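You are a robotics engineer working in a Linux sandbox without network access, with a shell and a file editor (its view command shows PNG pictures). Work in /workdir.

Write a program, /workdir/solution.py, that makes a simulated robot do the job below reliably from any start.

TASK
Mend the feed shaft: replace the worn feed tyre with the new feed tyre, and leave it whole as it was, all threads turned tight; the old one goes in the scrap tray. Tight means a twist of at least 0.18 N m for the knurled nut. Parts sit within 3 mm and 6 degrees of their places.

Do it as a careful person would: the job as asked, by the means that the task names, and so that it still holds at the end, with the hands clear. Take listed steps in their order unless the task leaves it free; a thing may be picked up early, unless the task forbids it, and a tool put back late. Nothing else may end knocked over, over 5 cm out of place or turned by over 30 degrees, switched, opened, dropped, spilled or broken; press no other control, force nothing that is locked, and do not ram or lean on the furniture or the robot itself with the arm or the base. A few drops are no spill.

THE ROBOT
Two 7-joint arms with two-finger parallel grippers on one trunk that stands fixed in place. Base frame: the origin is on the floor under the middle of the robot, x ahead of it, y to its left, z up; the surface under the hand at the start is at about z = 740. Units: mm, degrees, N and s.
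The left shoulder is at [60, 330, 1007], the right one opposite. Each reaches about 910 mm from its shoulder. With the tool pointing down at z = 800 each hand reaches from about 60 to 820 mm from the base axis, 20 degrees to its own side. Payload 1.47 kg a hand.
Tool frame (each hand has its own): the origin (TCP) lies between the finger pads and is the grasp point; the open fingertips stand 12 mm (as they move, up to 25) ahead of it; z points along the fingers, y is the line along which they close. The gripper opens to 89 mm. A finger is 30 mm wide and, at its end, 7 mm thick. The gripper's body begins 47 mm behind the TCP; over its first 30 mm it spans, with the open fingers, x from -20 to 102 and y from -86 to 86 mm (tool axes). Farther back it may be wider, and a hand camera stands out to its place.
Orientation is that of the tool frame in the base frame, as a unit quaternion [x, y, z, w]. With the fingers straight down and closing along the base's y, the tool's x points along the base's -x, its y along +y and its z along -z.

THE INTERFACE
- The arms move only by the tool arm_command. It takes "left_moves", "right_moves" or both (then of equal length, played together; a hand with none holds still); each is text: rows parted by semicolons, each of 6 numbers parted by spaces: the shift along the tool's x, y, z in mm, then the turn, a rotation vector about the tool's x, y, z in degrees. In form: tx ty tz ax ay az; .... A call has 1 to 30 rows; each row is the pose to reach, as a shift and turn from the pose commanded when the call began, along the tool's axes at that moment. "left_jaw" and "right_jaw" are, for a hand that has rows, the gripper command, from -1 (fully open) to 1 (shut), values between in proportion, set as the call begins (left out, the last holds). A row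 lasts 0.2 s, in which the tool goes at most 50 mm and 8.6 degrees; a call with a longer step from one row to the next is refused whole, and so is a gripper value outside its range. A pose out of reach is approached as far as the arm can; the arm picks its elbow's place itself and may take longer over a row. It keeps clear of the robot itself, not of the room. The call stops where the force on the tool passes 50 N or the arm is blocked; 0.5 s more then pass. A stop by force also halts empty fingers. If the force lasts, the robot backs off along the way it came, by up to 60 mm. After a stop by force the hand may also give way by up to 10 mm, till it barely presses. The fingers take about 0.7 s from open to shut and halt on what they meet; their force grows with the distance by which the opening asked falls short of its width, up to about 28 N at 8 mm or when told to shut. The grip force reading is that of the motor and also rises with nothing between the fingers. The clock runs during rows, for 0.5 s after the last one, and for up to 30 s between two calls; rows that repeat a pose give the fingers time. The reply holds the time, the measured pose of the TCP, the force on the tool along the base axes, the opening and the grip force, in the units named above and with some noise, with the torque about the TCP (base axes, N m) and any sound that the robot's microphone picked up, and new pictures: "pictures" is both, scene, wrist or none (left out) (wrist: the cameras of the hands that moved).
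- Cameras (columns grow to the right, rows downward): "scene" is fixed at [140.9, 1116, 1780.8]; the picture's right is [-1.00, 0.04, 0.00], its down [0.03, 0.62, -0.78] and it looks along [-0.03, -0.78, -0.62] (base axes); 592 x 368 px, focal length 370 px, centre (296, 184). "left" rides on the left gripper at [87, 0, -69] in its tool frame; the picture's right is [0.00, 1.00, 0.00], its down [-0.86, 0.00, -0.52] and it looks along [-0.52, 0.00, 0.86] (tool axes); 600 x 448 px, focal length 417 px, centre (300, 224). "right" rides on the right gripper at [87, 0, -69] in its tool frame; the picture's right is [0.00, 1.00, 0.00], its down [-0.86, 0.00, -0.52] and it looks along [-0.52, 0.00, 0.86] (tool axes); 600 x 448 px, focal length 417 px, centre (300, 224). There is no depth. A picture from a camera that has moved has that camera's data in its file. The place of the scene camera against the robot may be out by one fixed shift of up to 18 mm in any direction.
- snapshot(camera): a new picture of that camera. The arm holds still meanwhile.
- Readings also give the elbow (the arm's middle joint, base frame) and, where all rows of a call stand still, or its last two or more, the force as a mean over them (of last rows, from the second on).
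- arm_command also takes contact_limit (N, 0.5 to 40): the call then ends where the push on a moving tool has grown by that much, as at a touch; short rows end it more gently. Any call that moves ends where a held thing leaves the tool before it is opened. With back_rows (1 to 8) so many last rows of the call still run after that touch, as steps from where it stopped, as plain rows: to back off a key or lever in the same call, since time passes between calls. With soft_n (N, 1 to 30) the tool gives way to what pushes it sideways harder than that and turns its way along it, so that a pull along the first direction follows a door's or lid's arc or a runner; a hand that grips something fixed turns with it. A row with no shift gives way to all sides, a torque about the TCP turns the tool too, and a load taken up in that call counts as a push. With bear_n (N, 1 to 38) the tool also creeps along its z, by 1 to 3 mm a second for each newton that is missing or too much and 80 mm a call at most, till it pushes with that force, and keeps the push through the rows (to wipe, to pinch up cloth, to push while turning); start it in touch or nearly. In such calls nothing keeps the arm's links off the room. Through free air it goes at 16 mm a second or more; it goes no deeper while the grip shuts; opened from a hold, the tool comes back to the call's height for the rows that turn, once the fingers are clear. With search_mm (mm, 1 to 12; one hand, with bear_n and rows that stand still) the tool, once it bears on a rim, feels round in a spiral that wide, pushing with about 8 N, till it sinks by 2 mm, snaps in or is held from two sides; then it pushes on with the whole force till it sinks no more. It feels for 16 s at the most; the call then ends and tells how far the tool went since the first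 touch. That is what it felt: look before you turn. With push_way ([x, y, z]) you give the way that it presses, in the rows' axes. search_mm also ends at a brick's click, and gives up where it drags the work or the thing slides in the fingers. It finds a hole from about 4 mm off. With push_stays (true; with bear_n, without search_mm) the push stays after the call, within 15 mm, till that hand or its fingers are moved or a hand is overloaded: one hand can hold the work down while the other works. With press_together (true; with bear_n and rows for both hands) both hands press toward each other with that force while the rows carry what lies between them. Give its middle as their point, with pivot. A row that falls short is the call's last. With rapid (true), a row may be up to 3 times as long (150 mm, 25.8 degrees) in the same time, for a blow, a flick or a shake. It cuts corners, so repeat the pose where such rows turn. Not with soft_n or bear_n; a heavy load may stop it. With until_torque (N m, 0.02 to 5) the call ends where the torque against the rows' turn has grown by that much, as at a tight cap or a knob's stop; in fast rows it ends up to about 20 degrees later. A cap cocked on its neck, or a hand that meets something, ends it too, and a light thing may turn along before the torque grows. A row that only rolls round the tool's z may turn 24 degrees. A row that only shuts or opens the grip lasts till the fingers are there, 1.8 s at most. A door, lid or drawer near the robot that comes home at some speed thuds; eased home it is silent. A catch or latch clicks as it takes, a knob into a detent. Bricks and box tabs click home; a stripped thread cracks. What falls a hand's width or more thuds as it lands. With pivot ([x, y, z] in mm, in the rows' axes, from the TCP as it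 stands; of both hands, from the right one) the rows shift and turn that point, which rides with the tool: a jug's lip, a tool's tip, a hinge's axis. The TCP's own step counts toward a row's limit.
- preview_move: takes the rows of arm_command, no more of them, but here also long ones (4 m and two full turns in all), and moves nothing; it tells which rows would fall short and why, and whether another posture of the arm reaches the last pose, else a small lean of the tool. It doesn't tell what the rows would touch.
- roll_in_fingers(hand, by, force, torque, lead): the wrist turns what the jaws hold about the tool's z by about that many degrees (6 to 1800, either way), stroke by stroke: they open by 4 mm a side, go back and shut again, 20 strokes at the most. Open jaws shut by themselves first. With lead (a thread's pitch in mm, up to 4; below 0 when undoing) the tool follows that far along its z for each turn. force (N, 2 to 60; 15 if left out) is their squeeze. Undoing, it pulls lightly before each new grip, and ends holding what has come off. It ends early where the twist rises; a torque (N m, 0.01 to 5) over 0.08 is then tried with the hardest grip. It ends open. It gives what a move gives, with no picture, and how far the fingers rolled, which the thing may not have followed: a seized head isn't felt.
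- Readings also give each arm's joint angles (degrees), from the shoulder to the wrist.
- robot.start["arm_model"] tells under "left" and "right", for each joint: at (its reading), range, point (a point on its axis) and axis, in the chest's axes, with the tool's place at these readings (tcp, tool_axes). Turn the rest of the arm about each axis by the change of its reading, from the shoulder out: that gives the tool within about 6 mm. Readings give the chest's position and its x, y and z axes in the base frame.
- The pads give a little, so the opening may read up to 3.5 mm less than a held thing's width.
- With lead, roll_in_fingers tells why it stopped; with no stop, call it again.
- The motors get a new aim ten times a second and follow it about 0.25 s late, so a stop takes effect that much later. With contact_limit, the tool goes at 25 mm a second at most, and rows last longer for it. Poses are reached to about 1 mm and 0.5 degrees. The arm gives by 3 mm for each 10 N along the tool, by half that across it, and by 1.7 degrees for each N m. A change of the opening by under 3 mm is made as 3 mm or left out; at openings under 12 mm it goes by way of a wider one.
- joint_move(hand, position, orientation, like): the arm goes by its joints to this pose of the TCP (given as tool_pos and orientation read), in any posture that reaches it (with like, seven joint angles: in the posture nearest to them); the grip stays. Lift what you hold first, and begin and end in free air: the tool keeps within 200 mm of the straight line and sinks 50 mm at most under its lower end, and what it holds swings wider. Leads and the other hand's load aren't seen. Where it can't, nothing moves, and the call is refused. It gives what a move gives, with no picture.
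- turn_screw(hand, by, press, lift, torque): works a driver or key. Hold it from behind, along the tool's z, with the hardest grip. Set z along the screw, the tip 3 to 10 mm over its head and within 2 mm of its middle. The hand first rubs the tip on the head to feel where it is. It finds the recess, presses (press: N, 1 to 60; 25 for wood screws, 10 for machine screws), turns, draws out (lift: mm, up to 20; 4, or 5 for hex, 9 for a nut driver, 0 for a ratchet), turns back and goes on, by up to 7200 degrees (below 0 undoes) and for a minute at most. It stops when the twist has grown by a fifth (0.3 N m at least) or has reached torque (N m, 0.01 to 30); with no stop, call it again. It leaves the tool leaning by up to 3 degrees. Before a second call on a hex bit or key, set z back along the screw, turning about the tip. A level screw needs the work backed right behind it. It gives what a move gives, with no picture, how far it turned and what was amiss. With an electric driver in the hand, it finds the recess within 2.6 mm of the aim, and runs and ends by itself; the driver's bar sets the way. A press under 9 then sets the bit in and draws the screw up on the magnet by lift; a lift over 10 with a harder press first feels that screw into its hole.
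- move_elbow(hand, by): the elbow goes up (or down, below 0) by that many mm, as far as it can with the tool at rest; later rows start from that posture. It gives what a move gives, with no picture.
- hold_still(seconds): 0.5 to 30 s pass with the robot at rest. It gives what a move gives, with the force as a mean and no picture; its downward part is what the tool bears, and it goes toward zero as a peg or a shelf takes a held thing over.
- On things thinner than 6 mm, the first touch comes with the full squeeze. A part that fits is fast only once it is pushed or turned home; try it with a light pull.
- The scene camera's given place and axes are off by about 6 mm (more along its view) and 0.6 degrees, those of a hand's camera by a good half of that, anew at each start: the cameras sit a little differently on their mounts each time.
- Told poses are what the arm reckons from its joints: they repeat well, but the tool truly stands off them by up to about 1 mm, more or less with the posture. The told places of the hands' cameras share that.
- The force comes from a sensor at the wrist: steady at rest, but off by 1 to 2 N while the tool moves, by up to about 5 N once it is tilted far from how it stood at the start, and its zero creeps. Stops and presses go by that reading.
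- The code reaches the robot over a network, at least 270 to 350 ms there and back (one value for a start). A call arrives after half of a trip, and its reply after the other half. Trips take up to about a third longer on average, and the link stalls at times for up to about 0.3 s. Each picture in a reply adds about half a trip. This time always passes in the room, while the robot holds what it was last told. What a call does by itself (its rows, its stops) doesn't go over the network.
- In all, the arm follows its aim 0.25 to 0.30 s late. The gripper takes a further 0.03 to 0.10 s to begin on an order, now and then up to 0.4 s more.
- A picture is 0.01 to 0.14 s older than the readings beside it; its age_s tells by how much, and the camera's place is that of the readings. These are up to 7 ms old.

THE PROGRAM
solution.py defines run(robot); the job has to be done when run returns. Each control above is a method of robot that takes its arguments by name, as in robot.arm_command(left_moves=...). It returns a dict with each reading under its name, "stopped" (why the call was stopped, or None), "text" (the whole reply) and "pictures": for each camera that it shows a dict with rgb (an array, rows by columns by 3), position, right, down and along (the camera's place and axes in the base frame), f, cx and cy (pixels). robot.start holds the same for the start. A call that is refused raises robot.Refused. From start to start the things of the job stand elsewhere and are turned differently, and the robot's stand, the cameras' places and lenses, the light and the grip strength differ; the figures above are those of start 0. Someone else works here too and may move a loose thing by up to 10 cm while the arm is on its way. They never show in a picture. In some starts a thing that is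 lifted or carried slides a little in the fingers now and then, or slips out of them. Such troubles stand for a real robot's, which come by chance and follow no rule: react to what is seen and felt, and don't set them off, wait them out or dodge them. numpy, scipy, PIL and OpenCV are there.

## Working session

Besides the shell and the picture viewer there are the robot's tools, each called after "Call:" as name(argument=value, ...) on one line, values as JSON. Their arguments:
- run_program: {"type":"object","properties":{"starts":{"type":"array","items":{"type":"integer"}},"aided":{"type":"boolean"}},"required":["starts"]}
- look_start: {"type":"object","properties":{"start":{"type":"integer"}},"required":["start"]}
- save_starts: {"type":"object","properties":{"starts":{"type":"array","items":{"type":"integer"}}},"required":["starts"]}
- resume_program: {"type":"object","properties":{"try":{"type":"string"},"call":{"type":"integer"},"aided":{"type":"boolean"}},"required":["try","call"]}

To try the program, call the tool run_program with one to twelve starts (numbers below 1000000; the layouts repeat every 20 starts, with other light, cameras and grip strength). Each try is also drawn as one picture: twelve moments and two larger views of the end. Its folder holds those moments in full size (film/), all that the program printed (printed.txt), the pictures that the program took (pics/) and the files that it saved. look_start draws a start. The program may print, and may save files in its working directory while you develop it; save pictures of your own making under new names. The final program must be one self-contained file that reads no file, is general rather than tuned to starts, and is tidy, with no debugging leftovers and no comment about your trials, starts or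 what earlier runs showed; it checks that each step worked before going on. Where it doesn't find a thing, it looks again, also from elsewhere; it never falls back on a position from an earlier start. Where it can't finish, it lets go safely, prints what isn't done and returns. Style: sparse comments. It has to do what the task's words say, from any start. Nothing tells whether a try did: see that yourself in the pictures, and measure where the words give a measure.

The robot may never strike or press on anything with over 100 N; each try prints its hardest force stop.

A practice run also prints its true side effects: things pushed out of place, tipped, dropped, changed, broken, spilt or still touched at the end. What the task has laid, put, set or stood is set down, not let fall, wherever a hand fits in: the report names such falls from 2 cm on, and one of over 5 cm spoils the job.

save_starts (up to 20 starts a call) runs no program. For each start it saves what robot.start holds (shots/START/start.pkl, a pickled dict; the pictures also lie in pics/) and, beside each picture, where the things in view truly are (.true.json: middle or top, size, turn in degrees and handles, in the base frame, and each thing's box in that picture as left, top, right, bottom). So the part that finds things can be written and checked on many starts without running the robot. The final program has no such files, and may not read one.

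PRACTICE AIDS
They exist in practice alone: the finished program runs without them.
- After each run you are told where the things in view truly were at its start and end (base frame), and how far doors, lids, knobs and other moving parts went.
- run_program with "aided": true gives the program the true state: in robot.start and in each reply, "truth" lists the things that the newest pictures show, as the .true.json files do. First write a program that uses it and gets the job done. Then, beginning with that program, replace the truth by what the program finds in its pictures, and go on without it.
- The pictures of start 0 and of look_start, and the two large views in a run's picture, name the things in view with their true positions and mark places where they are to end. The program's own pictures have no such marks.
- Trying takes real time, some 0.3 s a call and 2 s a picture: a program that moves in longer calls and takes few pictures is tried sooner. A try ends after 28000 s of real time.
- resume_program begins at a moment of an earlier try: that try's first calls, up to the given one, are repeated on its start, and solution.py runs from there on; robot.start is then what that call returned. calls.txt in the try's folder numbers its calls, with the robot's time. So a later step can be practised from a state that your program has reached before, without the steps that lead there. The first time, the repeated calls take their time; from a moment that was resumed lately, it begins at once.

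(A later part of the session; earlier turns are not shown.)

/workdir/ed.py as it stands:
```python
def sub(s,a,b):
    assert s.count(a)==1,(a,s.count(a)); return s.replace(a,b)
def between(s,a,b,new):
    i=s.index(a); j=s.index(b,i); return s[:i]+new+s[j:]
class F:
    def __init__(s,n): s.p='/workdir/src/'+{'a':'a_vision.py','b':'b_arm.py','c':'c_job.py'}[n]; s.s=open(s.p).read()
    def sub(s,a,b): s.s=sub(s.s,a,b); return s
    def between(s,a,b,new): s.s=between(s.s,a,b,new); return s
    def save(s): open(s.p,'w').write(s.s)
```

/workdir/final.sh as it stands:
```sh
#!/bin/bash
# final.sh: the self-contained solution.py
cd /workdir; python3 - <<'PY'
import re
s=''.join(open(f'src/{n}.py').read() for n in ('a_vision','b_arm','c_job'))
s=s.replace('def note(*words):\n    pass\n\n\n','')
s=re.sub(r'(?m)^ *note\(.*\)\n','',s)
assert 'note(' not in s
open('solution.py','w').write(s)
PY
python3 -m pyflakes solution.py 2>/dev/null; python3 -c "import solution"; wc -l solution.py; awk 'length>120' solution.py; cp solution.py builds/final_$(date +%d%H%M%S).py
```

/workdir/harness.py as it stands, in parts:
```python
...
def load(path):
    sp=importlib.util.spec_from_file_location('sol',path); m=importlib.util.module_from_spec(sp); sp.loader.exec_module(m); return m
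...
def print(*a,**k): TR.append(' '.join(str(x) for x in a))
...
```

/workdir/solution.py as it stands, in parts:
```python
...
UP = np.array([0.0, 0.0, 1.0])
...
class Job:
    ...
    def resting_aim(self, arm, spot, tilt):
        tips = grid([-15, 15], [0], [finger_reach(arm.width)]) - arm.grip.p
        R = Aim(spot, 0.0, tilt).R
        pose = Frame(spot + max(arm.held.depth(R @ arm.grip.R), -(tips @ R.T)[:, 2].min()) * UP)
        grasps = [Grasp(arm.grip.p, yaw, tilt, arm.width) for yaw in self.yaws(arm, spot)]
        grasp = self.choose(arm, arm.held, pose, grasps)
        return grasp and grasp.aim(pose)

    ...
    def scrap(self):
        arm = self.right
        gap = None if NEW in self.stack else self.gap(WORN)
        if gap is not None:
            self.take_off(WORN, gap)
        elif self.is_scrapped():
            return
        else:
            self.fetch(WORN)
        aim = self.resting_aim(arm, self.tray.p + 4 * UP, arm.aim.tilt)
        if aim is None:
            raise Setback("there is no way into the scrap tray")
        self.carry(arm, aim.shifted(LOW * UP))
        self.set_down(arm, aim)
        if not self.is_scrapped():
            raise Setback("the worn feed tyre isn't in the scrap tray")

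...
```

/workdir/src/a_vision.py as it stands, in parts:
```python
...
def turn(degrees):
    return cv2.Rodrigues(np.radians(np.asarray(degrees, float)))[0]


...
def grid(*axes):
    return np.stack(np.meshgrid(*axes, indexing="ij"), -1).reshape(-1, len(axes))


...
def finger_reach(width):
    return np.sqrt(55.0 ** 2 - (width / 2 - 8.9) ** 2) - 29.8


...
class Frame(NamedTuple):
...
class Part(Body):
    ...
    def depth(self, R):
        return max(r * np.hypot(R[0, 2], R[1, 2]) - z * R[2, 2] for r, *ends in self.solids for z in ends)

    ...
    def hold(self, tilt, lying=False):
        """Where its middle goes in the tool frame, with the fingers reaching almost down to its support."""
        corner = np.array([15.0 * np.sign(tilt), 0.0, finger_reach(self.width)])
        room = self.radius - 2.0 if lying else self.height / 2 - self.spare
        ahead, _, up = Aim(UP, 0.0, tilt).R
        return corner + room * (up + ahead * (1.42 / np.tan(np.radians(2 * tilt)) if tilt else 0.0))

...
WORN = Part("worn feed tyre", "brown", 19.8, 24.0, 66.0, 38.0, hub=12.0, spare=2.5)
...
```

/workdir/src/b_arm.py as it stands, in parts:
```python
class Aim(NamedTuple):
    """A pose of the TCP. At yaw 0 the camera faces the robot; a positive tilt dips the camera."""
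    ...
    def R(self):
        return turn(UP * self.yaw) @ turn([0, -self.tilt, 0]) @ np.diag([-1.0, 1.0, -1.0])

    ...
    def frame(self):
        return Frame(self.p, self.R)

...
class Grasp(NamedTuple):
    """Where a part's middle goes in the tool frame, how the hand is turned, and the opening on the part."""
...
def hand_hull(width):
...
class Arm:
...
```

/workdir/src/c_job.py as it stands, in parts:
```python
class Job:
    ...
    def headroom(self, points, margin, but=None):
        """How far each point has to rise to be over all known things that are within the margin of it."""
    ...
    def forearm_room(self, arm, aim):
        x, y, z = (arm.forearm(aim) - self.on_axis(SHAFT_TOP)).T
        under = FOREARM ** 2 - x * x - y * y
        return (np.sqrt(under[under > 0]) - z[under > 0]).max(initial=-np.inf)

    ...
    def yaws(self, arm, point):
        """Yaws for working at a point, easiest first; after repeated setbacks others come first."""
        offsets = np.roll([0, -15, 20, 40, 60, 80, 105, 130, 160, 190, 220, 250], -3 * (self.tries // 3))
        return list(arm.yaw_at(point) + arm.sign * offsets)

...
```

View /workdir/v/s171.png

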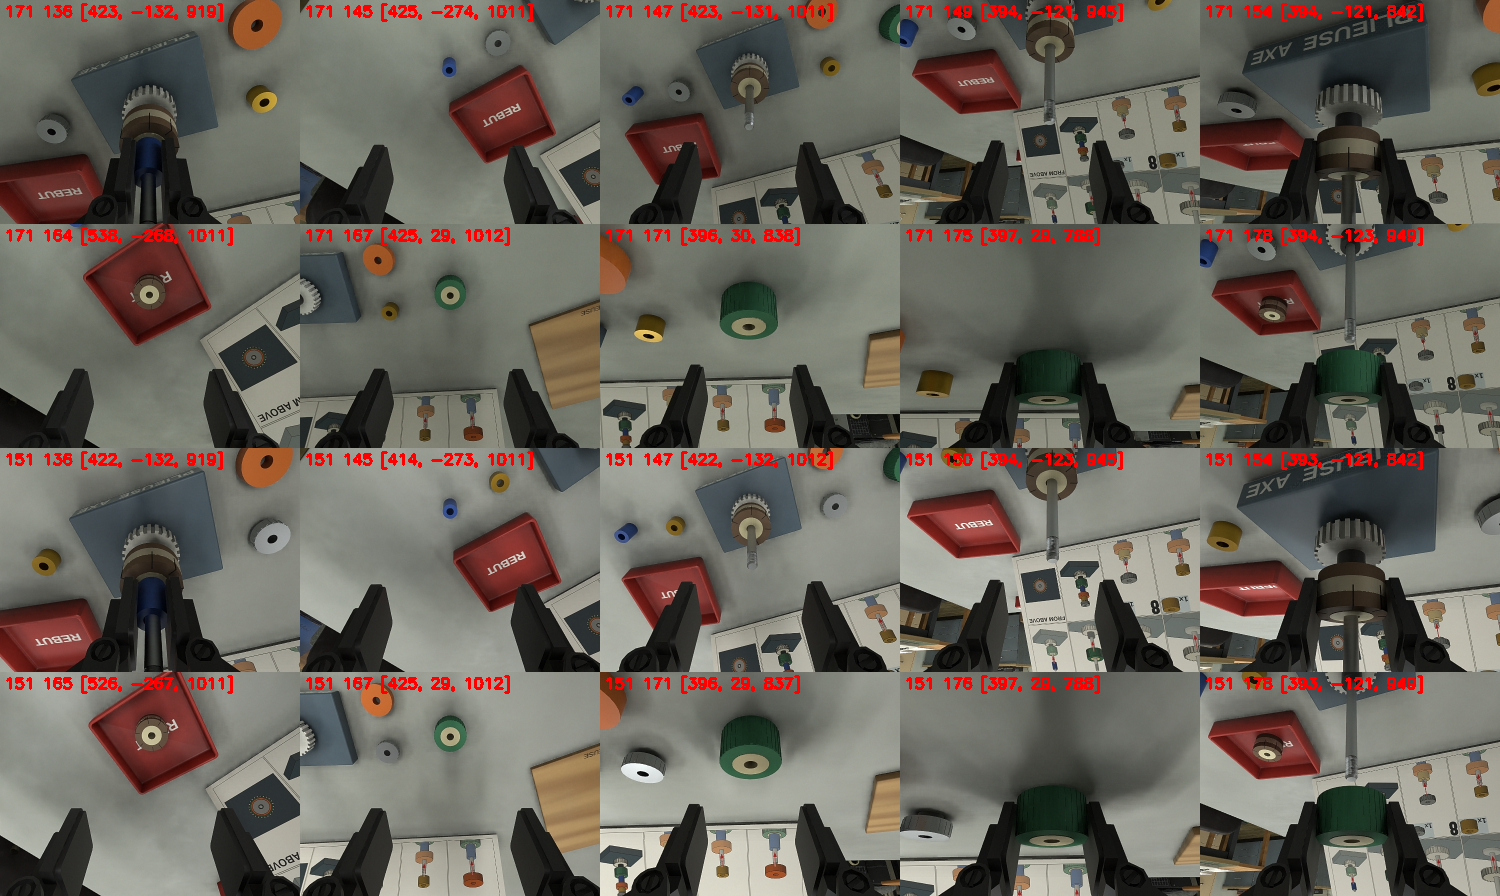

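Call:
run_program(starts=[281,282,283,284,285,286,287,288,289,290])

```text
start 281: the program ran to its end; ended at 545 s after 285 calls; force stops 0; side effects: none; picture: runs/026_start281/film.png
truly, at the start (base frame, mm): drive gear middle [505.0, -110.0, 774.0], turned -90.0 degrees; new feed tyre middle [525.0, 117.0, 752.0], turned 108.0 degrees; long spacer middle [505.0, -110.0, 831.0], turned -90.0 degrees; guide disc middle [505.0, -110.0, 850.0], turned -90.0 degrees; brass bush middle [505.0, -110.0, 864.0], turned -90.0 degrees; knurled nut middle [505.0, -110.0, 879.0], turned -90.0 degrees; worn feed tyre middle [505.0, -110.0, 806.0], turned -90.0 degrees; scrap tray inside top [594.0, -265.0, 743.0], turned -95.0 degrees; shaft holder middle [505.0, -110.0, 813.0], turned -90.0 degrees; scrap tray middle [594.0, -265.0, 754.0], turned -95.0 degrees
truly, at the end (base frame, mm): drive gear middle [505.0, -110.0, 774.0], turned -90.0 degrees; new feed tyre middle [505.0, -109.0, 806.0], turned 91.0 degrees; long spacer middle [505.0, -110.0, 831.0], turned -89.0 degrees; guide disc middle [505.0, -109.0, 850.0], turned -88.0 degrees; brass bush middle [505.0, -109.0, 864.0], turned -89.0 degrees; knurled nut middle [505.0, -110.0, 879.0], turned -26.0 degrees; worn feed tyre middle [597.0, -265.0, 756.0], turned -109.0 degrees; scrap tray inside top [594.0, -265.0, 743.0], turned -95.0 degrees
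the knurled nut is tight at 0.32 N m
the feed shaft is mended

start 282: the program ran to its end; ended at 562 s after 302 calls; force stops 0; side effects: none; picture: runs/026_start282/film.png
truly, at the start (base frame, mm): drive gear middle [605.0, -10.0, 774.0], turned -90.0 degrees; new feed tyre middle [609.0, 192.0, 752.0], turned 118.0 degrees; long spacer middle [605.0, -10.0, 831.0], turned -90.0 degrees; guide disc middle [605.0, -10.0, 850.0], turned -90.0 degrees; brass bush middle [605.0, -10.0, 864.0], turned -90.0 degrees; knurled nut middle [605.0, -10.0, 879.0], turned -90.0 degrees; worn feed tyre middle [605.0, -10.0, 806.0], turned -90.0 degrees; scrap tray inside top [684.0, -182.0, 743.0], turned -88.0 degrees; shaft holder middle [605.0, -10.0, 813.0], turned -90.0 degrees; scrap tray middle [684.0, -182.0, 754.0], turned -88.0 degrees
truly, at the end (base frame, mm): drive gear middle [605.0, -10.0, 774.0], turned -90.0 degrees; new feed tyre middle [605.0, -10.0, 806.0], turned 104.0 degrees; long spacer middle [605.0, -9.0, 831.0], turned -90.0 degrees; guide disc middle [605.0, -10.0, 850.0], turned -85.0 degrees; brass bush middle [605.0, -10.0, 864.0], turned -86.0 degrees; knurled nut middle [605.0, -10.0, 879.0], turned 145.0 degrees; worn feed tyre middle [689.0, -179.0, 756.0], turned -103.0 degrees; scrap tray inside top [684.0, -182.0, 743.0], turned -88.0 degrees
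the knurled nut is tight at 0.29 N m
the feed shaft is mended

start 283: the program ran to its end; ended at 584 s after 331 calls; force stops 0; side effects: none; picture: runs/026_start283/film.png
truly, at the start (base frame, mm): drive gear middle [555.0, -10.0, 774.0], turned -90.0 degrees; new feed tyre middle [544.0, 209.0, 752.0], turned -38.0 degrees; long spacer middle [555.0, -10.0, 831.0], turned -90.0 degrees; guide disc middle [555.0, -10.0, 850.0], turned -90.0 degrees; brass bush middle [555.0, -10.0, 864.0], turned -90.0 degrees; knurled nut middle [555.0, -10.0, 879.0], turned -90.0 degrees; worn feed tyre middle [555.0, -10.0, 806.0], turned -90.0 degrees; scrap tray inside top [655.0, -193.0, 743.0], turned -92.0 degrees; shaft holder middle [555.0, -10.0, 813.0], turned -90.0 degrees
truly, at the end (base frame, mm): drive gear middle [554.0, -10.0, 774.0], turned -90.0 degrees; new feed tyre middle [555.0, -10.0, 806.0], turned -53.0 degrees; long spacer middle [555.0, -10.0, 831.0], turned -89.0 degrees; guide disc middle [555.0, -10.0, 850.0], turned -89.0 degrees; brass bush middle [554.0, -10.0, 864.0], turned -89.0 degrees; knurled nut middle [555.0, -10.0, 879.0], turned -16.0 degrees; worn feed tyre middle [651.0, -193.0, 756.0], turned -95.0 degrees; scrap tray inside top [655.0, -193.0, 743.0], turned -92.0 degrees
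the knurled nut is tight at 0.25 N m
the feed shaft is mended

start 284: the program ran to its end; ended at 590 s after 320 calls; force stops 0; side effects: none; picture: runs/026_start284/film.png
truly, at the start (base frame, mm): drive gear middle [555.0, -60.0, 774.0], turned -90.0 degrees; new feed tyre middle [537.0, 145.0, 752.0], turned 96.0 degrees; long spacer middle [555.0, -60.0, 831.0], turned -90.0 degrees; guide disc middle [555.0, -60.0, 850.0], turned -90.0 degrees; brass bush middle [555.0, -60.0, 864.0], turned -90.0 degrees; knurled nut middle [555.0, -60.0, 879.0], turned -90.0 degrees; worn feed tyre middle [555.0, -60.0, 806.0], turned -90.0 degrees; scrap tray inside top [670.0, -212.0, 743.0], turned -89.0 degrees; shaft holder middle [555.0, -60.0, 813.0], turned -90.0 degrees
truly, at the end (base frame, mm): drive gear middle [555.0, -60.0, 774.0], turned -90.0 degrees; new feed tyre middle [555.0, -59.0, 806.0], turned 79.0 degrees; long spacer middle [554.0, -60.0, 831.0], turned -89.0 degrees; guide disc middle [555.0, -59.0, 850.0], turned -90.0 degrees; brass bush middle [554.0, -60.0, 864.0], turned -88.0 degrees; knurled nut middle [555.0, -60.0, 879.0], turned 71.0 degrees; worn feed tyre middle [673.0, -215.0, 756.0], turned -92.0 degrees; scrap tray inside top [670.0, -212.0, 743.0], turned -89.0 degrees
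setback: the new feed tyre is no longer where it was
the knurled nut is tight at 0.32 N m
the feed shaft is mended

start 285: the program ran to its end; ended at 578 s after 313 calls; force stops 0; side effects: none; picture: runs/026_start285/film.png
truly, at the start (base frame, mm): drive gear middle [605.0, -160.0, 774.0], turned -90.0 degrees; new feed tyre middle [591.0, -26.0, 752.0], turned 38.0 degrees; long spacer middle [605.0, -160.0, 831.0], turned -90.0 degrees; guide disc middle [605.0, -160.0, 850.0], turned -90.0 degrees; brass bush middle [605.0, -160.0, 864.0], turned -90.0 degrees; knurled nut middle [605.0, -160.0, 879.0], turned -90.0 degrees; worn feed tyre middle [605.0, -160.0, 806.0], turned -90.0 degrees; scrap tray inside top [677.0, -333.0, 743.0], turned -82.0 degrees; shaft holder middle [605.0, -160.0, 813.0], turned -90.0 degrees; scrap tray middle [677.0, -333.0, 754.0], turned -82.0 degrees
truly, at the end (base frame, mm): drive gear middle [604.0, -160.0, 774.0], turned -91.0 degrees; new feed tyre middle [604.0, -160.0, 806.0], turned 26.0 degrees; long spacer middle [605.0, -160.0, 831.0], turned -65.0 degrees; guide disc middle [605.0, -160.0, 850.0], turned -93.0 degrees; brass bush middle [604.0, -160.0, 864.0], turned -93.0 degrees; knurled nut middle [604.0, -160.0, 879.0], turned 74.0 degrees; worn feed tyre middle [681.0, -332.0, 756.0], turned -94.0 degrees; scrap tray inside top [677.0, -333.0, 743.0], turned -82.0 degrees
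the knurled nut is tight at 0.35 N m
the feed shaft is mended

start 286: the program ran to its end; ended at 530 s after 293 calls; force stops 0; side effects: none; picture: runs/026_start286/film.png
truly, at the start (base frame, mm): drive gear middle [605.0, -110.0, 774.0], turned -90.0 degrees; new feed tyre middle [635.0, -3.0, 752.0], turned 136.0 degrees; long spacer middle [605.0, -110.0, 831.0], turned -90.0 degrees; guide disc middle [605.0, -110.0, 850.0], turned -90.0 degrees; brass bush middle [605.0, -110.0, 864.0], turned -90.0 degrees; knurled nut middle [605.0, -110.0, 879.0], turned -90.0 degrees; worn feed tyre middle [605.0, -110.0, 806.0], turned -90.0 degrees; scrap tray inside top [687.0, -278.0, 743.0], turned -112.0 degrees; shaft holder middle [605.0, -110.0, 813.0], turned -90.0 degrees
truly, at the end (base frame, mm): drive gear middle [605.0, -109.0, 774.0], turned -90.0 degrees; new feed tyre middle [605.0, -109.0, 806.0], turned 128.0 degrees; long spacer middle [604.0, -110.0, 831.0], turned -90.0 degrees; guide disc middle [604.0, -110.0, 850.0], turned -90.0 degrees; brass bush middle [605.0, -110.0, 864.0], turned -91.0 degrees; knurled nut middle [605.0, -110.0, 879.0], turned 134.0 degrees; worn feed tyre middle [688.0, -282.0, 756.0], turned -93.0 degrees; scrap tray inside top [687.0, -278.0, 743.0], turned -112.0 degrees
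the knurled nut is tight at 0.27 N m
the feed shaft is mended

start 287: the program ran to its end; ended at 548 s after 294 calls; force stops 0; side effects: none; picture: runs/026_start287/film.png
truly, at the start (base frame, mm): drive gear middle [505.0, -110.0, 774.0], turned -90.0 degrees; new feed tyre middle [512.0, 81.0, 752.0], turned 107.0 degrees; long spacer middle [505.0, -110.0, 831.0], turned -90.0 degrees; guide disc middle [505.0, -110.0, 850.0], turned -90.0 degrees; brass bush middle [505.0, -110.0, 864.0], turned -90.0 degrees; knurled nut middle [505.0, -110.0, 879.0], turned -90.0 degrees; worn feed tyre middle [505.0, -110.0, 806.0], turned -90.0 degrees; scrap tray inside top [596.0, -283.0, 743.0], turned -93.0 degrees; shaft holder middle [505.0, -110.0, 813.0], turned -90.0 degrees; folder parts board middle [601.0, 331.0, 744.0], turned -85.0 degrees; leaflet middle [781.0, -51.0, 873.0], turned -91.0 degrees; scrap tray middle [596.0, -283.0, 754.0], turned -93.0 degrees
truly, at the end (base frame, mm): drive gear middle [505.0, -110.0, 774.0], turned -89.0 degrees; new feed tyre middle [505.0, -110.0, 806.0], turned 91.0 degrees; long spacer middle [504.0, -110.0, 831.0], turned -89.0 degrees; guide disc middle [505.0, -109.0, 850.0], turned -89.0 degrees; brass bush middle [505.0, -110.0, 864.0], turned -89.0 degrees; knurled nut middle [505.0, -110.0, 879.0], turned -22.0 degrees; worn feed tyre middle [595.0, -286.0, 756.0], turned -111.0 degrees
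the knurled nut is tight at 0.28 N m
the feed shaft is mended

start 288: the program ran to its end; ended at 540 s after 295 calls; force stops 0; side effects: none; picture: runs/026_start288/film.png
truly, at the start (base frame, mm): drive gear middle [605.0, -10.0, 774.0], turned -90.0 degrees; new feed tyre middle [635.0, 157.0, 752.0], turned -97.0 degrees; long spacer middle [605.0, -10.0, 831.0], turned -90.0 degrees; guide disc middle [605.0, -10.0, 850.0], turned -90.0 degrees; brass bush middle [605.0, -10.0, 864.0], turned -90.0 degrees; knurled nut middle [605.0, -10.0, 879.0], turned -90.0 degrees; worn feed tyre middle [605.0, -10.0, 806.0], turned -90.0 degrees; scrap tray inside top [697.0, -170.0, 743.0], turned -85.0 degrees; shaft holder middle [605.0, -10.0, 813.0], turned -90.0 degrees; scrap tray middle [697.0, -170.0, 754.0], turned -85.0 degrees
truly, at the end (base frame, mm): drive gear middle [605.0, -10.0, 774.0], turned -90.0 degrees; new feed tyre middle [605.0, -10.0, 806.0], turned -107.0 degrees; long spacer middle [604.0, -10.0, 831.0], turned -88.0 degrees; guide disc middle [605.0, -9.0, 850.0], turned -90.0 degrees; brass bush middle [605.0, -10.0, 864.0], turned -90.0 degrees; knurled nut middle [605.0, -10.0, 879.0], turned 124.0 degrees; worn feed tyre middle [698.0, -173.0, 756.0], turned -91.0 degrees
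the knurled nut is tight at 0.28 N m
the feed shaft is mended

start 289: the program ran to its end; ended at 560 s after 303 calls; force stops 0; side effects: none; picture: runs/026_start289/film.png
truly, at the start (base frame, mm): drive gear middle [505.0, -10.0, 774.0], turned -90.0 degrees; new feed tyre middle [543.0, 238.0, 752.0], turned -158.0 degrees; long spacer middle [505.0, -10.0, 831.0], turned -90.0 degrees; guide disc middle [505.0, -10.0, 850.0], turned -90.0 degrees; brass bush middle [505.0, -10.0, 864.0], turned -90.0 degrees; knurled nut middle [505.0, -10.0, 879.0], turned -90.0 degrees; worn feed tyre middle [505.0, -10.0, 806.0], turned -90.0 degrees; scrap tray inside top [584.0, -168.0, 743.0], turned -102.0 degrees; shaft holder middle [505.0, -10.0, 813.0], turned -90.0 degrees
truly, at the end (base frame, mm): drive gear middle [504.0, -10.0, 774.0], turned -90.0 degrees; new feed tyre middle [504.0, -10.0, 806.0], turned -172.0 degrees; long spacer middle [504.0, -9.0, 831.0], turned -90.0 degrees; guide disc middle [505.0, -10.0, 850.0], turned -90.0 degrees; brass bush middle [504.0, -9.0, 864.0], turned -89.0 degrees; knurled nut middle [505.0, -10.0, 879.0], turned 56.0 degrees; worn feed tyre middle [582.0, -169.0, 756.0], turned -108.0 degrees; scrap tray inside top [584.0, -168.0, 743.0], turned -102.0 degrees
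truly, parts that move: brown carton back bottom flap turns from 90 (shut) to 0 (open) degrees: 0 at the start, 0 to 0 on the way, 0 at the end; brown carton back wall turns from 90 (shut) to 0 (open) degrees: 178 at the start, 178 to 178 on the way, 178 at the end
the knurled nut is tight at 0.24 N m
the feed shaft is mended

start 290: the program ran to its end; ended at 670 s after 360 calls; force stops 0; side effects: none; picture: runs/026_start290/film.png
truly, at the start (base frame, mm): drive gear middle [605.0, -110.0, 774.0], turned -90.0 degrees; new feed tyre middle [651.0, 135.0, 752.0], turned 159.0 degrees; long spacer middle [605.0, -110.0, 831.0], turned -90.0 degrees; guide disc middle [605.0, -110.0, 850.0], turned -90.0 degrees; brass bush middle [605.0, -110.0, 864.0], turned -90.0 degrees; knurled nut middle [605.0, -110.0, 879.0], turned -90.0 degrees; worn feed tyre middle [605.0, -110.0, 806.0], turned -90.0 degrees; scrap tray inside top [730.0, -289.0, 743.0], turned -83.0 degrees
truly, at the end (base frame, mm): drive gear middle [605.0, -110.0, 774.0], turned -90.0 degrees; new feed tyre middle [605.0, -110.0, 806.0], turned 142.0 degrees; long spacer middle [605.0, -111.0, 831.0], turned -90.0 degrees; guide disc middle [604.0, -110.0, 850.0], turned -90.0 degrees; knurled nut middle [605.0, -110.0, 879.0], turned 87.0 degrees; worn feed tyre middle [729.0, -290.0, 756.0], turned -95.0 degrees; scrap tray inside top [730.0, -289.0, 743.0], turned -83.0 degrees
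setback: there is no way into the scrap tray
setback: there is no way into the scrap tray
setback: there is no way into the scrap tray
the knurled nut is tight at 0.30 N m
the feed shaft is mended
```

```bash
cd /workdir && python3 - <<'EOF'
import glob,cv2,numpy as np,json
tiles=[]
d='runs/026_start290'
P=sorted(glob.glob(d+'/pics/*_right.png'))
for k,p in enumerate(P):
    if 29<=k<49:
        j=json.load(open(p[:-3]+'json')); t=cv2.resize(cv2.imread(p),(300,224))
        cv2.putText(t,p.split('/')[-1][:3]+' '+str([int(v) for v in j['position']]),(4,16),0,0.5,(0,0,255),2); tiles.append(t)
cv2.imwrite('v/s290.png',np.vstack([np.hstack(tiles[i:i+5]) for i in range(0,20,5)]))
EOF
sed -n 118,200p runs/026_start290/calls.txt | awk '{printf "%s:%s ", $1, substr($4,1,4)}'
```

```text
118:arm_ 119:arm_ 120:arm_ 121:snap 122:arm_ 123:prev 124:prev 125:prev 126:prev 127:arm_ 128:arm_ 129:arm_ 130:arm_ 131:arm_ 132:arm_ 133:snap 134:arm_ 135:snap 136:arm_ 137:snap 138:prev 139:arm_ 140:arm_ 141:snap 142:arm_ 143:arm_ 144:arm_ 145:snap 146:prev 147:prev 148:prev 149:prev 150:arm_ 151:arm_ 152:arm_ 153:arm_ 154:arm_ 155:arm_ 156:snap 157:arm_ 158:snap 159:arm_ 160:snap 161:prev 162:arm_ 163:arm_ 164:snap 165:arm_ 166:arm_ 167:arm_ 168:snap 169:prev 170:prev 171:prev 172:prev 173:arm_ 174:arm_ 175:arm_ 176:arm_ 177:arm_ 178:arm_ 179:snap 180:arm_ 181:snap 182:arm_ 183:snap 184:prev 185:arm_ 186:arm_ 187:snap 188:arm_ 189:arm_ 190:arm_ 191:snap 192:prev 193:prev 194:prev 195:prev 196:arm_ 197:arm_ 198:arm_ 199:arm_ 200:arm_ 
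```

View /workdir/v/s290.png

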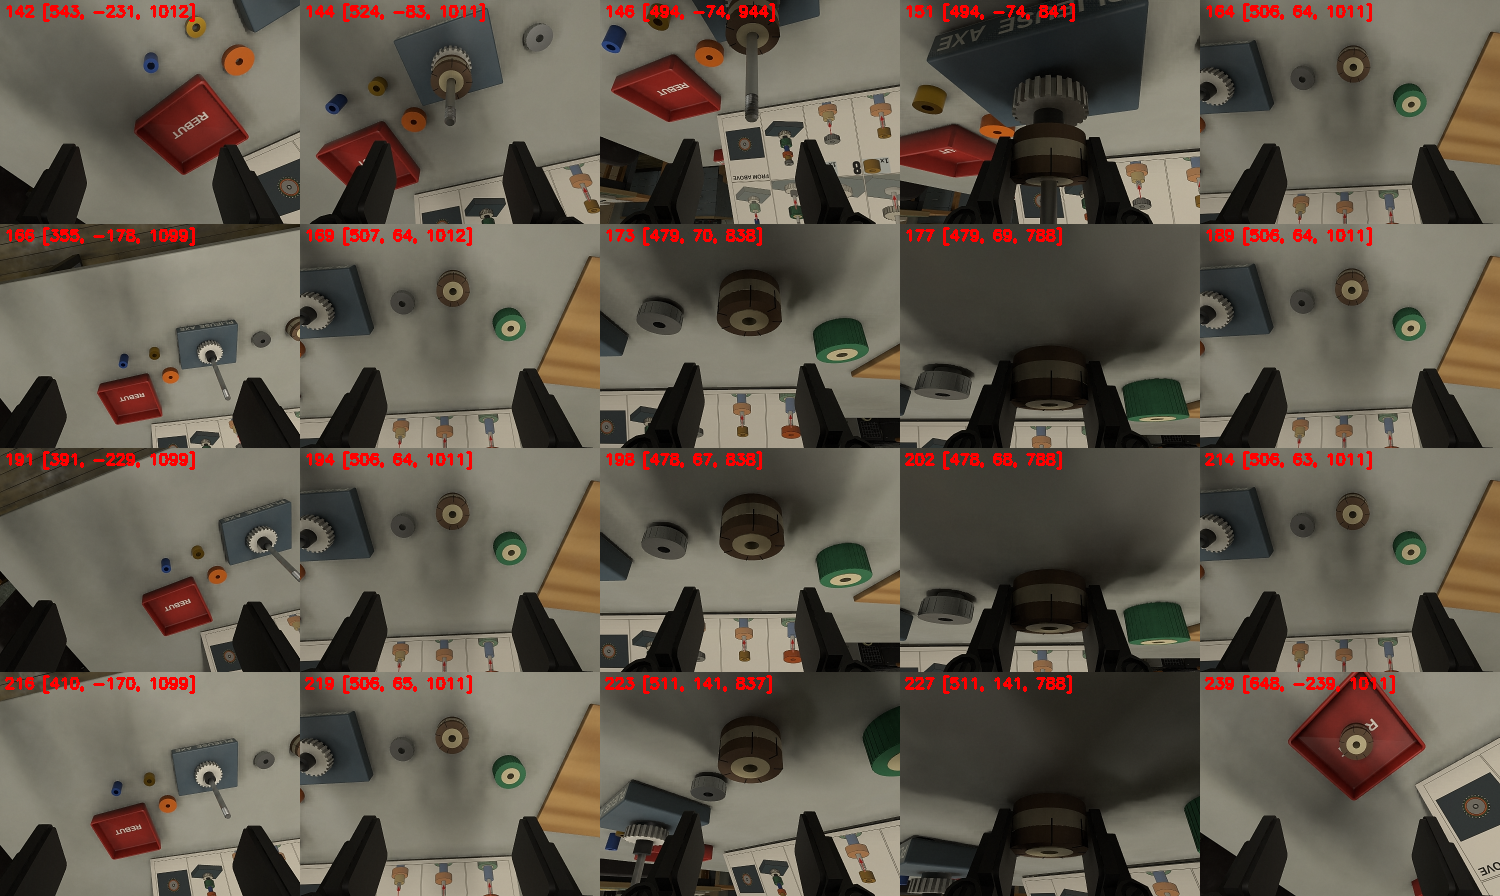

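```bash
cd /workdir && cat > t12.py <<'EOF'
import numpy as np,sys,importlib
sys.path.insert(0,'/workdir'); import solution as m
np.set_printoptions(suppress=True,precision=1,linewidth=200)
j=m.Job.__new__(m.Job); j.holder=m.Frame(np.array([605.,-110,740.5])); j.tray=m.Frame(np.array([730.,-289,740]),m.turn(m.UP*7)); j.stack=[]; j.tries=0; j.failed=[]
j.loose={m.SPACER:m.Frame(np.array([620.,-290,753])),m.BUSH:m.Frame(np.array([600.,-220,747.5])),m.DISC:m.Frame(np.array([665.,-200,746.5]))}
A=m.Arm.__new__(m.Arm); A.sign=-1; A.shoulder=np.array([60.,-330])
for tilt in (30,20,10,0):
  for dz in (0,2,4):
    grip=m.Frame(m.WORN.hold(30.)+dz*np.array([0.5,0,0.866]),m.Aim(m.UP,0,30.).R.T)
    spot=j.tray.p+4*m.UP; R=m.Aim(spot,0.,tilt).R
    tips=m.grid([-15,15],[0],[m.finger_reach(37)])-grip.p
    pose=m.Frame(spot+max(m.WORN.depth(R@grip.R),-(tips@R.T)[:,2].min())*m.UP)
    out=[]
    for yaw in j.yaws(A,spot)[:8]:
        aim=m.Grasp(grip.p,yaw,tilt,37).aim(pose); P=aim.frame.out(m.hand_hull(51)); h=j.headroom(P,2.5,m.WORN)
        behind=max(j.holder.p[0]+150,aim.p[0]+60)+0.7*(P[:,2]-740)
        out.append('%d:%.1f/%.0f/%.0f'%(yaw,h.max(),(P[:,0]-behind).max(),j.forearm_room(A,aim)))
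    print(tilt,dz,aim.p[2].round(1),' '.join(out))
EOF
python3 t12.py; grep -h "scrap>.*\(carry\|set_down\)\|preview" runs/015_start10/trace.txt | head -12 | cut -c1-260
```

```text
30 0 775.0 -36:-18.6/-37/32 -21:-18.6/-42/0 -56:-18.6/-36/42 -76:-18.6/-34/29 -96:-18.6/-25/6 -116:-18.6/-15/-24 -141:-18.6/22/-93 -166:-18.6/39/-inf
30 2 777.0 -36:-20.6/-39/30 -21:-20.6/-43/-2 -56:-20.6/-37/40 -76:-20.6/-36/27 -96:-20.6/-27/4 -116:-20.6/-16/-25 -141:-20.6/21/-94 -166:-20.6/38/-inf
30 4 779.0 -36:-22.6/-40/28 -21:-22.6/-44/-4 -56:-22.6/-38/38 -76:-22.6/-37/25 -96:-22.6/-28/2 -116:-22.6/-18/-27 -141:-22.6/19/-96 -166:-22.6/37/-inf
20 0 778.7 -36:-26.2/-39/-15 -21:-26.2/-44/-38 -56:-26.2/-37/-7 -76:-26.2/-38/-17 -96:-26.2/-31/-34 -116:-26.2/-32/-62 -141:-26.2/3/-inf -166:-26.2/19/-inf
20 2 780.7 -36:-28.2/-40/-17 -21:-28.2/-45/-41 -56:-28.2/-38/-10 -76:-28.2/-40/-19 -96:-28.2/-32/-36 -116:-28.2/-33/-64 -141:-28.2/1/-inf -166:-28.2/18/-inf
20 4 782.6 -36:-30.2/-42/-20 -21:-30.2/-46/-43 -56:-30.2/-39/-12 -76:-30.2/-41/-22 -96:-30.2/-34/-37 -116:-30.2/-35/-66 -141:-30.2/0/-inf -166:-30.2/17/-inf
10 0 781.8 -36:-32.9/-41/-93 -21:-32.9/-46/-inf -56:-32.9/-38/-83 -76:-32.9/-40/-87 -96:-32.9/-36/-96 -116:-32.9/-38/-inf -141:-32.9/-19/-inf -166:-32.9/-3/-inf
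10 2 783.7 -36:-40.9/-42/-97 -21:-34.8/-47/-inf -56:-34.8/-39/-87 -76:-34.8/-41/-90 -96:-34.8/-37/-99 -116:-34.8/-39/-inf -141:-34.8/-20/-inf -166:-34.8/-4/-inf
10 4 785.6 -36:-48.7/-44/-100 -21:-36.6/-49/-inf -56:-36.6/-41/-90 -76:-36.6/-42/-93 -96:-36.6/-38/-102 -116:-36.6/-41/-inf -141:-36.6/-21/-inf -166:-36.6/-6/-inf
0 0 783.8 -36:-48.8/-43/-inf -21:-37.8/-49/-inf -56:-37.8/-39/-inf -76:-37.8/-40/-inf -96:-37.8/-39/-inf -116:-37.8/-39/-inf -141:-37.8/-41/-inf -166:-37.8/-27/-inf
0 2 785.5 -36:-39.5/-45/-inf -21:-39.5/-50/-inf -56:-39.5/-41/-inf -76:-39.5/-41/-inf -96:-39.5/-40/-inf -116:-39.5/-40/-inf -141:-39.5/-42/-inf -166:-39.5/-29/-inf
0 4 787.3 -36:-41.3/-46/-inf -21:-41.3/-51/-inf -56:-41.3/-42/-inf -76:-41.3/-42/-inf -96:-41.3/-41/-inf -116:-41.3/-41/-inf -141:-41.3/-44/-inf -166:-41.3/-30/-inf
 222  430.8 ( 2.1) r scrap>carry>move [617.3, -133.0, 929.3] F[0.7, 0.0, -0.9] Tz -0.06 w37.9 q[-37, 35, 74, 111, -72, 59, -90] 
 223  432.5 ( 1.8) r scrap>carry>move [617.5, -132.4, 938.0] F[1.5, -0.2, -1.1] Tz -0.11 w37.9 q[-32, 26, 69, 119, -92, 56, -69] 
 224  433.8 ( 1.3) r scrap>carry>jaw [617.7, -132.3, 938.0] F[1.3, -0.2, -0.7] Tz -0.11 w43.9 q[-32, 26, 69, 119, -92, 56, -69] 
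 225  435.5 ( 1.2) r scrap>carry>jaw [617.7, -132.3, 938.0] F[1.3, -0.3, -0.7] Tz -0.09 w0.0 q[-32, 26, 69, 119, -92, 56, -69] 
 236 preview right hand would fall short: row 2, 3 (row 2: the arm is stretched; short by 30.0 mm and 25.0 degrees; no clear posture reaches th
 237 preview right hand would fall short: row 1, 2, 3 (row 1: the arm is stretched; short by 25.0 mm and 23.0 degrees; no clear posture reaches
 238 preview right hand would fall short: row 2, 3 (row 2: the arm is stretched; short by 41.0 mm and 29.0 degrees; no clear posture reaches th
 239 preview right hand would fall short: row 4, 5, 6, 7 (row 4: the arm is stretched; short by 13.0 mm and 32.0 degrees; no clear posture reac
 269 preview right hand would fall short: row 1, 2 (row 1: the arm is stretched; short by 52.0 mm and 19.0 degrees; no clear posture reaches th
 270 preview right hand would fall short: row 2, 3 (row 2: the arm is stretched; short by 18.0 mm and 10.0 degrees; no clear posture reaches th
 271 preview right hand would fall short: row 3, 4, 5 (row 3: the arm is stretched; short by 21.0 mm and 43.0 degrees; no clear posture reaches
 272 preview right hand would fall short: row 1, 2 (row 1: the arm is stretched; short by 40.0 mm and 1.0 degrees; no clear posture reaches the
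```

```bash
cd /workdir && cat > /tmp/e.py <<'EOF'
import sys; sys.path.insert(0,'/workdir')
from ed import *
c=F('c')
c.sub('''        aim = self.resting_aim(arm, self.tray.p + 4 * UP, arm.aim.tilt)
''','''        aims = (self.resting_aim(arm, self.tray.p + 4 * UP, arm.aim.tilt - less) for less in (0, 10, 20, 30))
        aim = next(filter(None, aims), None)
''')
c.save()
EOF
python3 /tmp/e.py && ./final.sh && sed -n '/^    def scrap/,/^    def fit(/p' solution.py
```

```text
1502 solution.py
    def scrap(self):
        arm = self.right
        gap = None if NEW in self.stack else self.gap(WORN)
        if gap is not None:
            self.take_off(WORN, gap)
        elif self.is_scrapped():
            return
        else:
            self.fetch(WORN)
        aims = (self.resting_aim(arm, self.tray.p + 4 * UP, arm.aim.tilt - less) for less in (0, 10, 20, 30))
        aim = next(filter(None, aims), None)
        if aim is None:
            raise Setback("there is no way into the scrap tray")
        self.carry(arm, aim.shifted(LOW * UP))
        self.set_down(arm, aim)
        if not self.is_scrapped():
            raise Setback("the worn feed tyre isn't in the scrap tray")

    def fit(self, part):
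```

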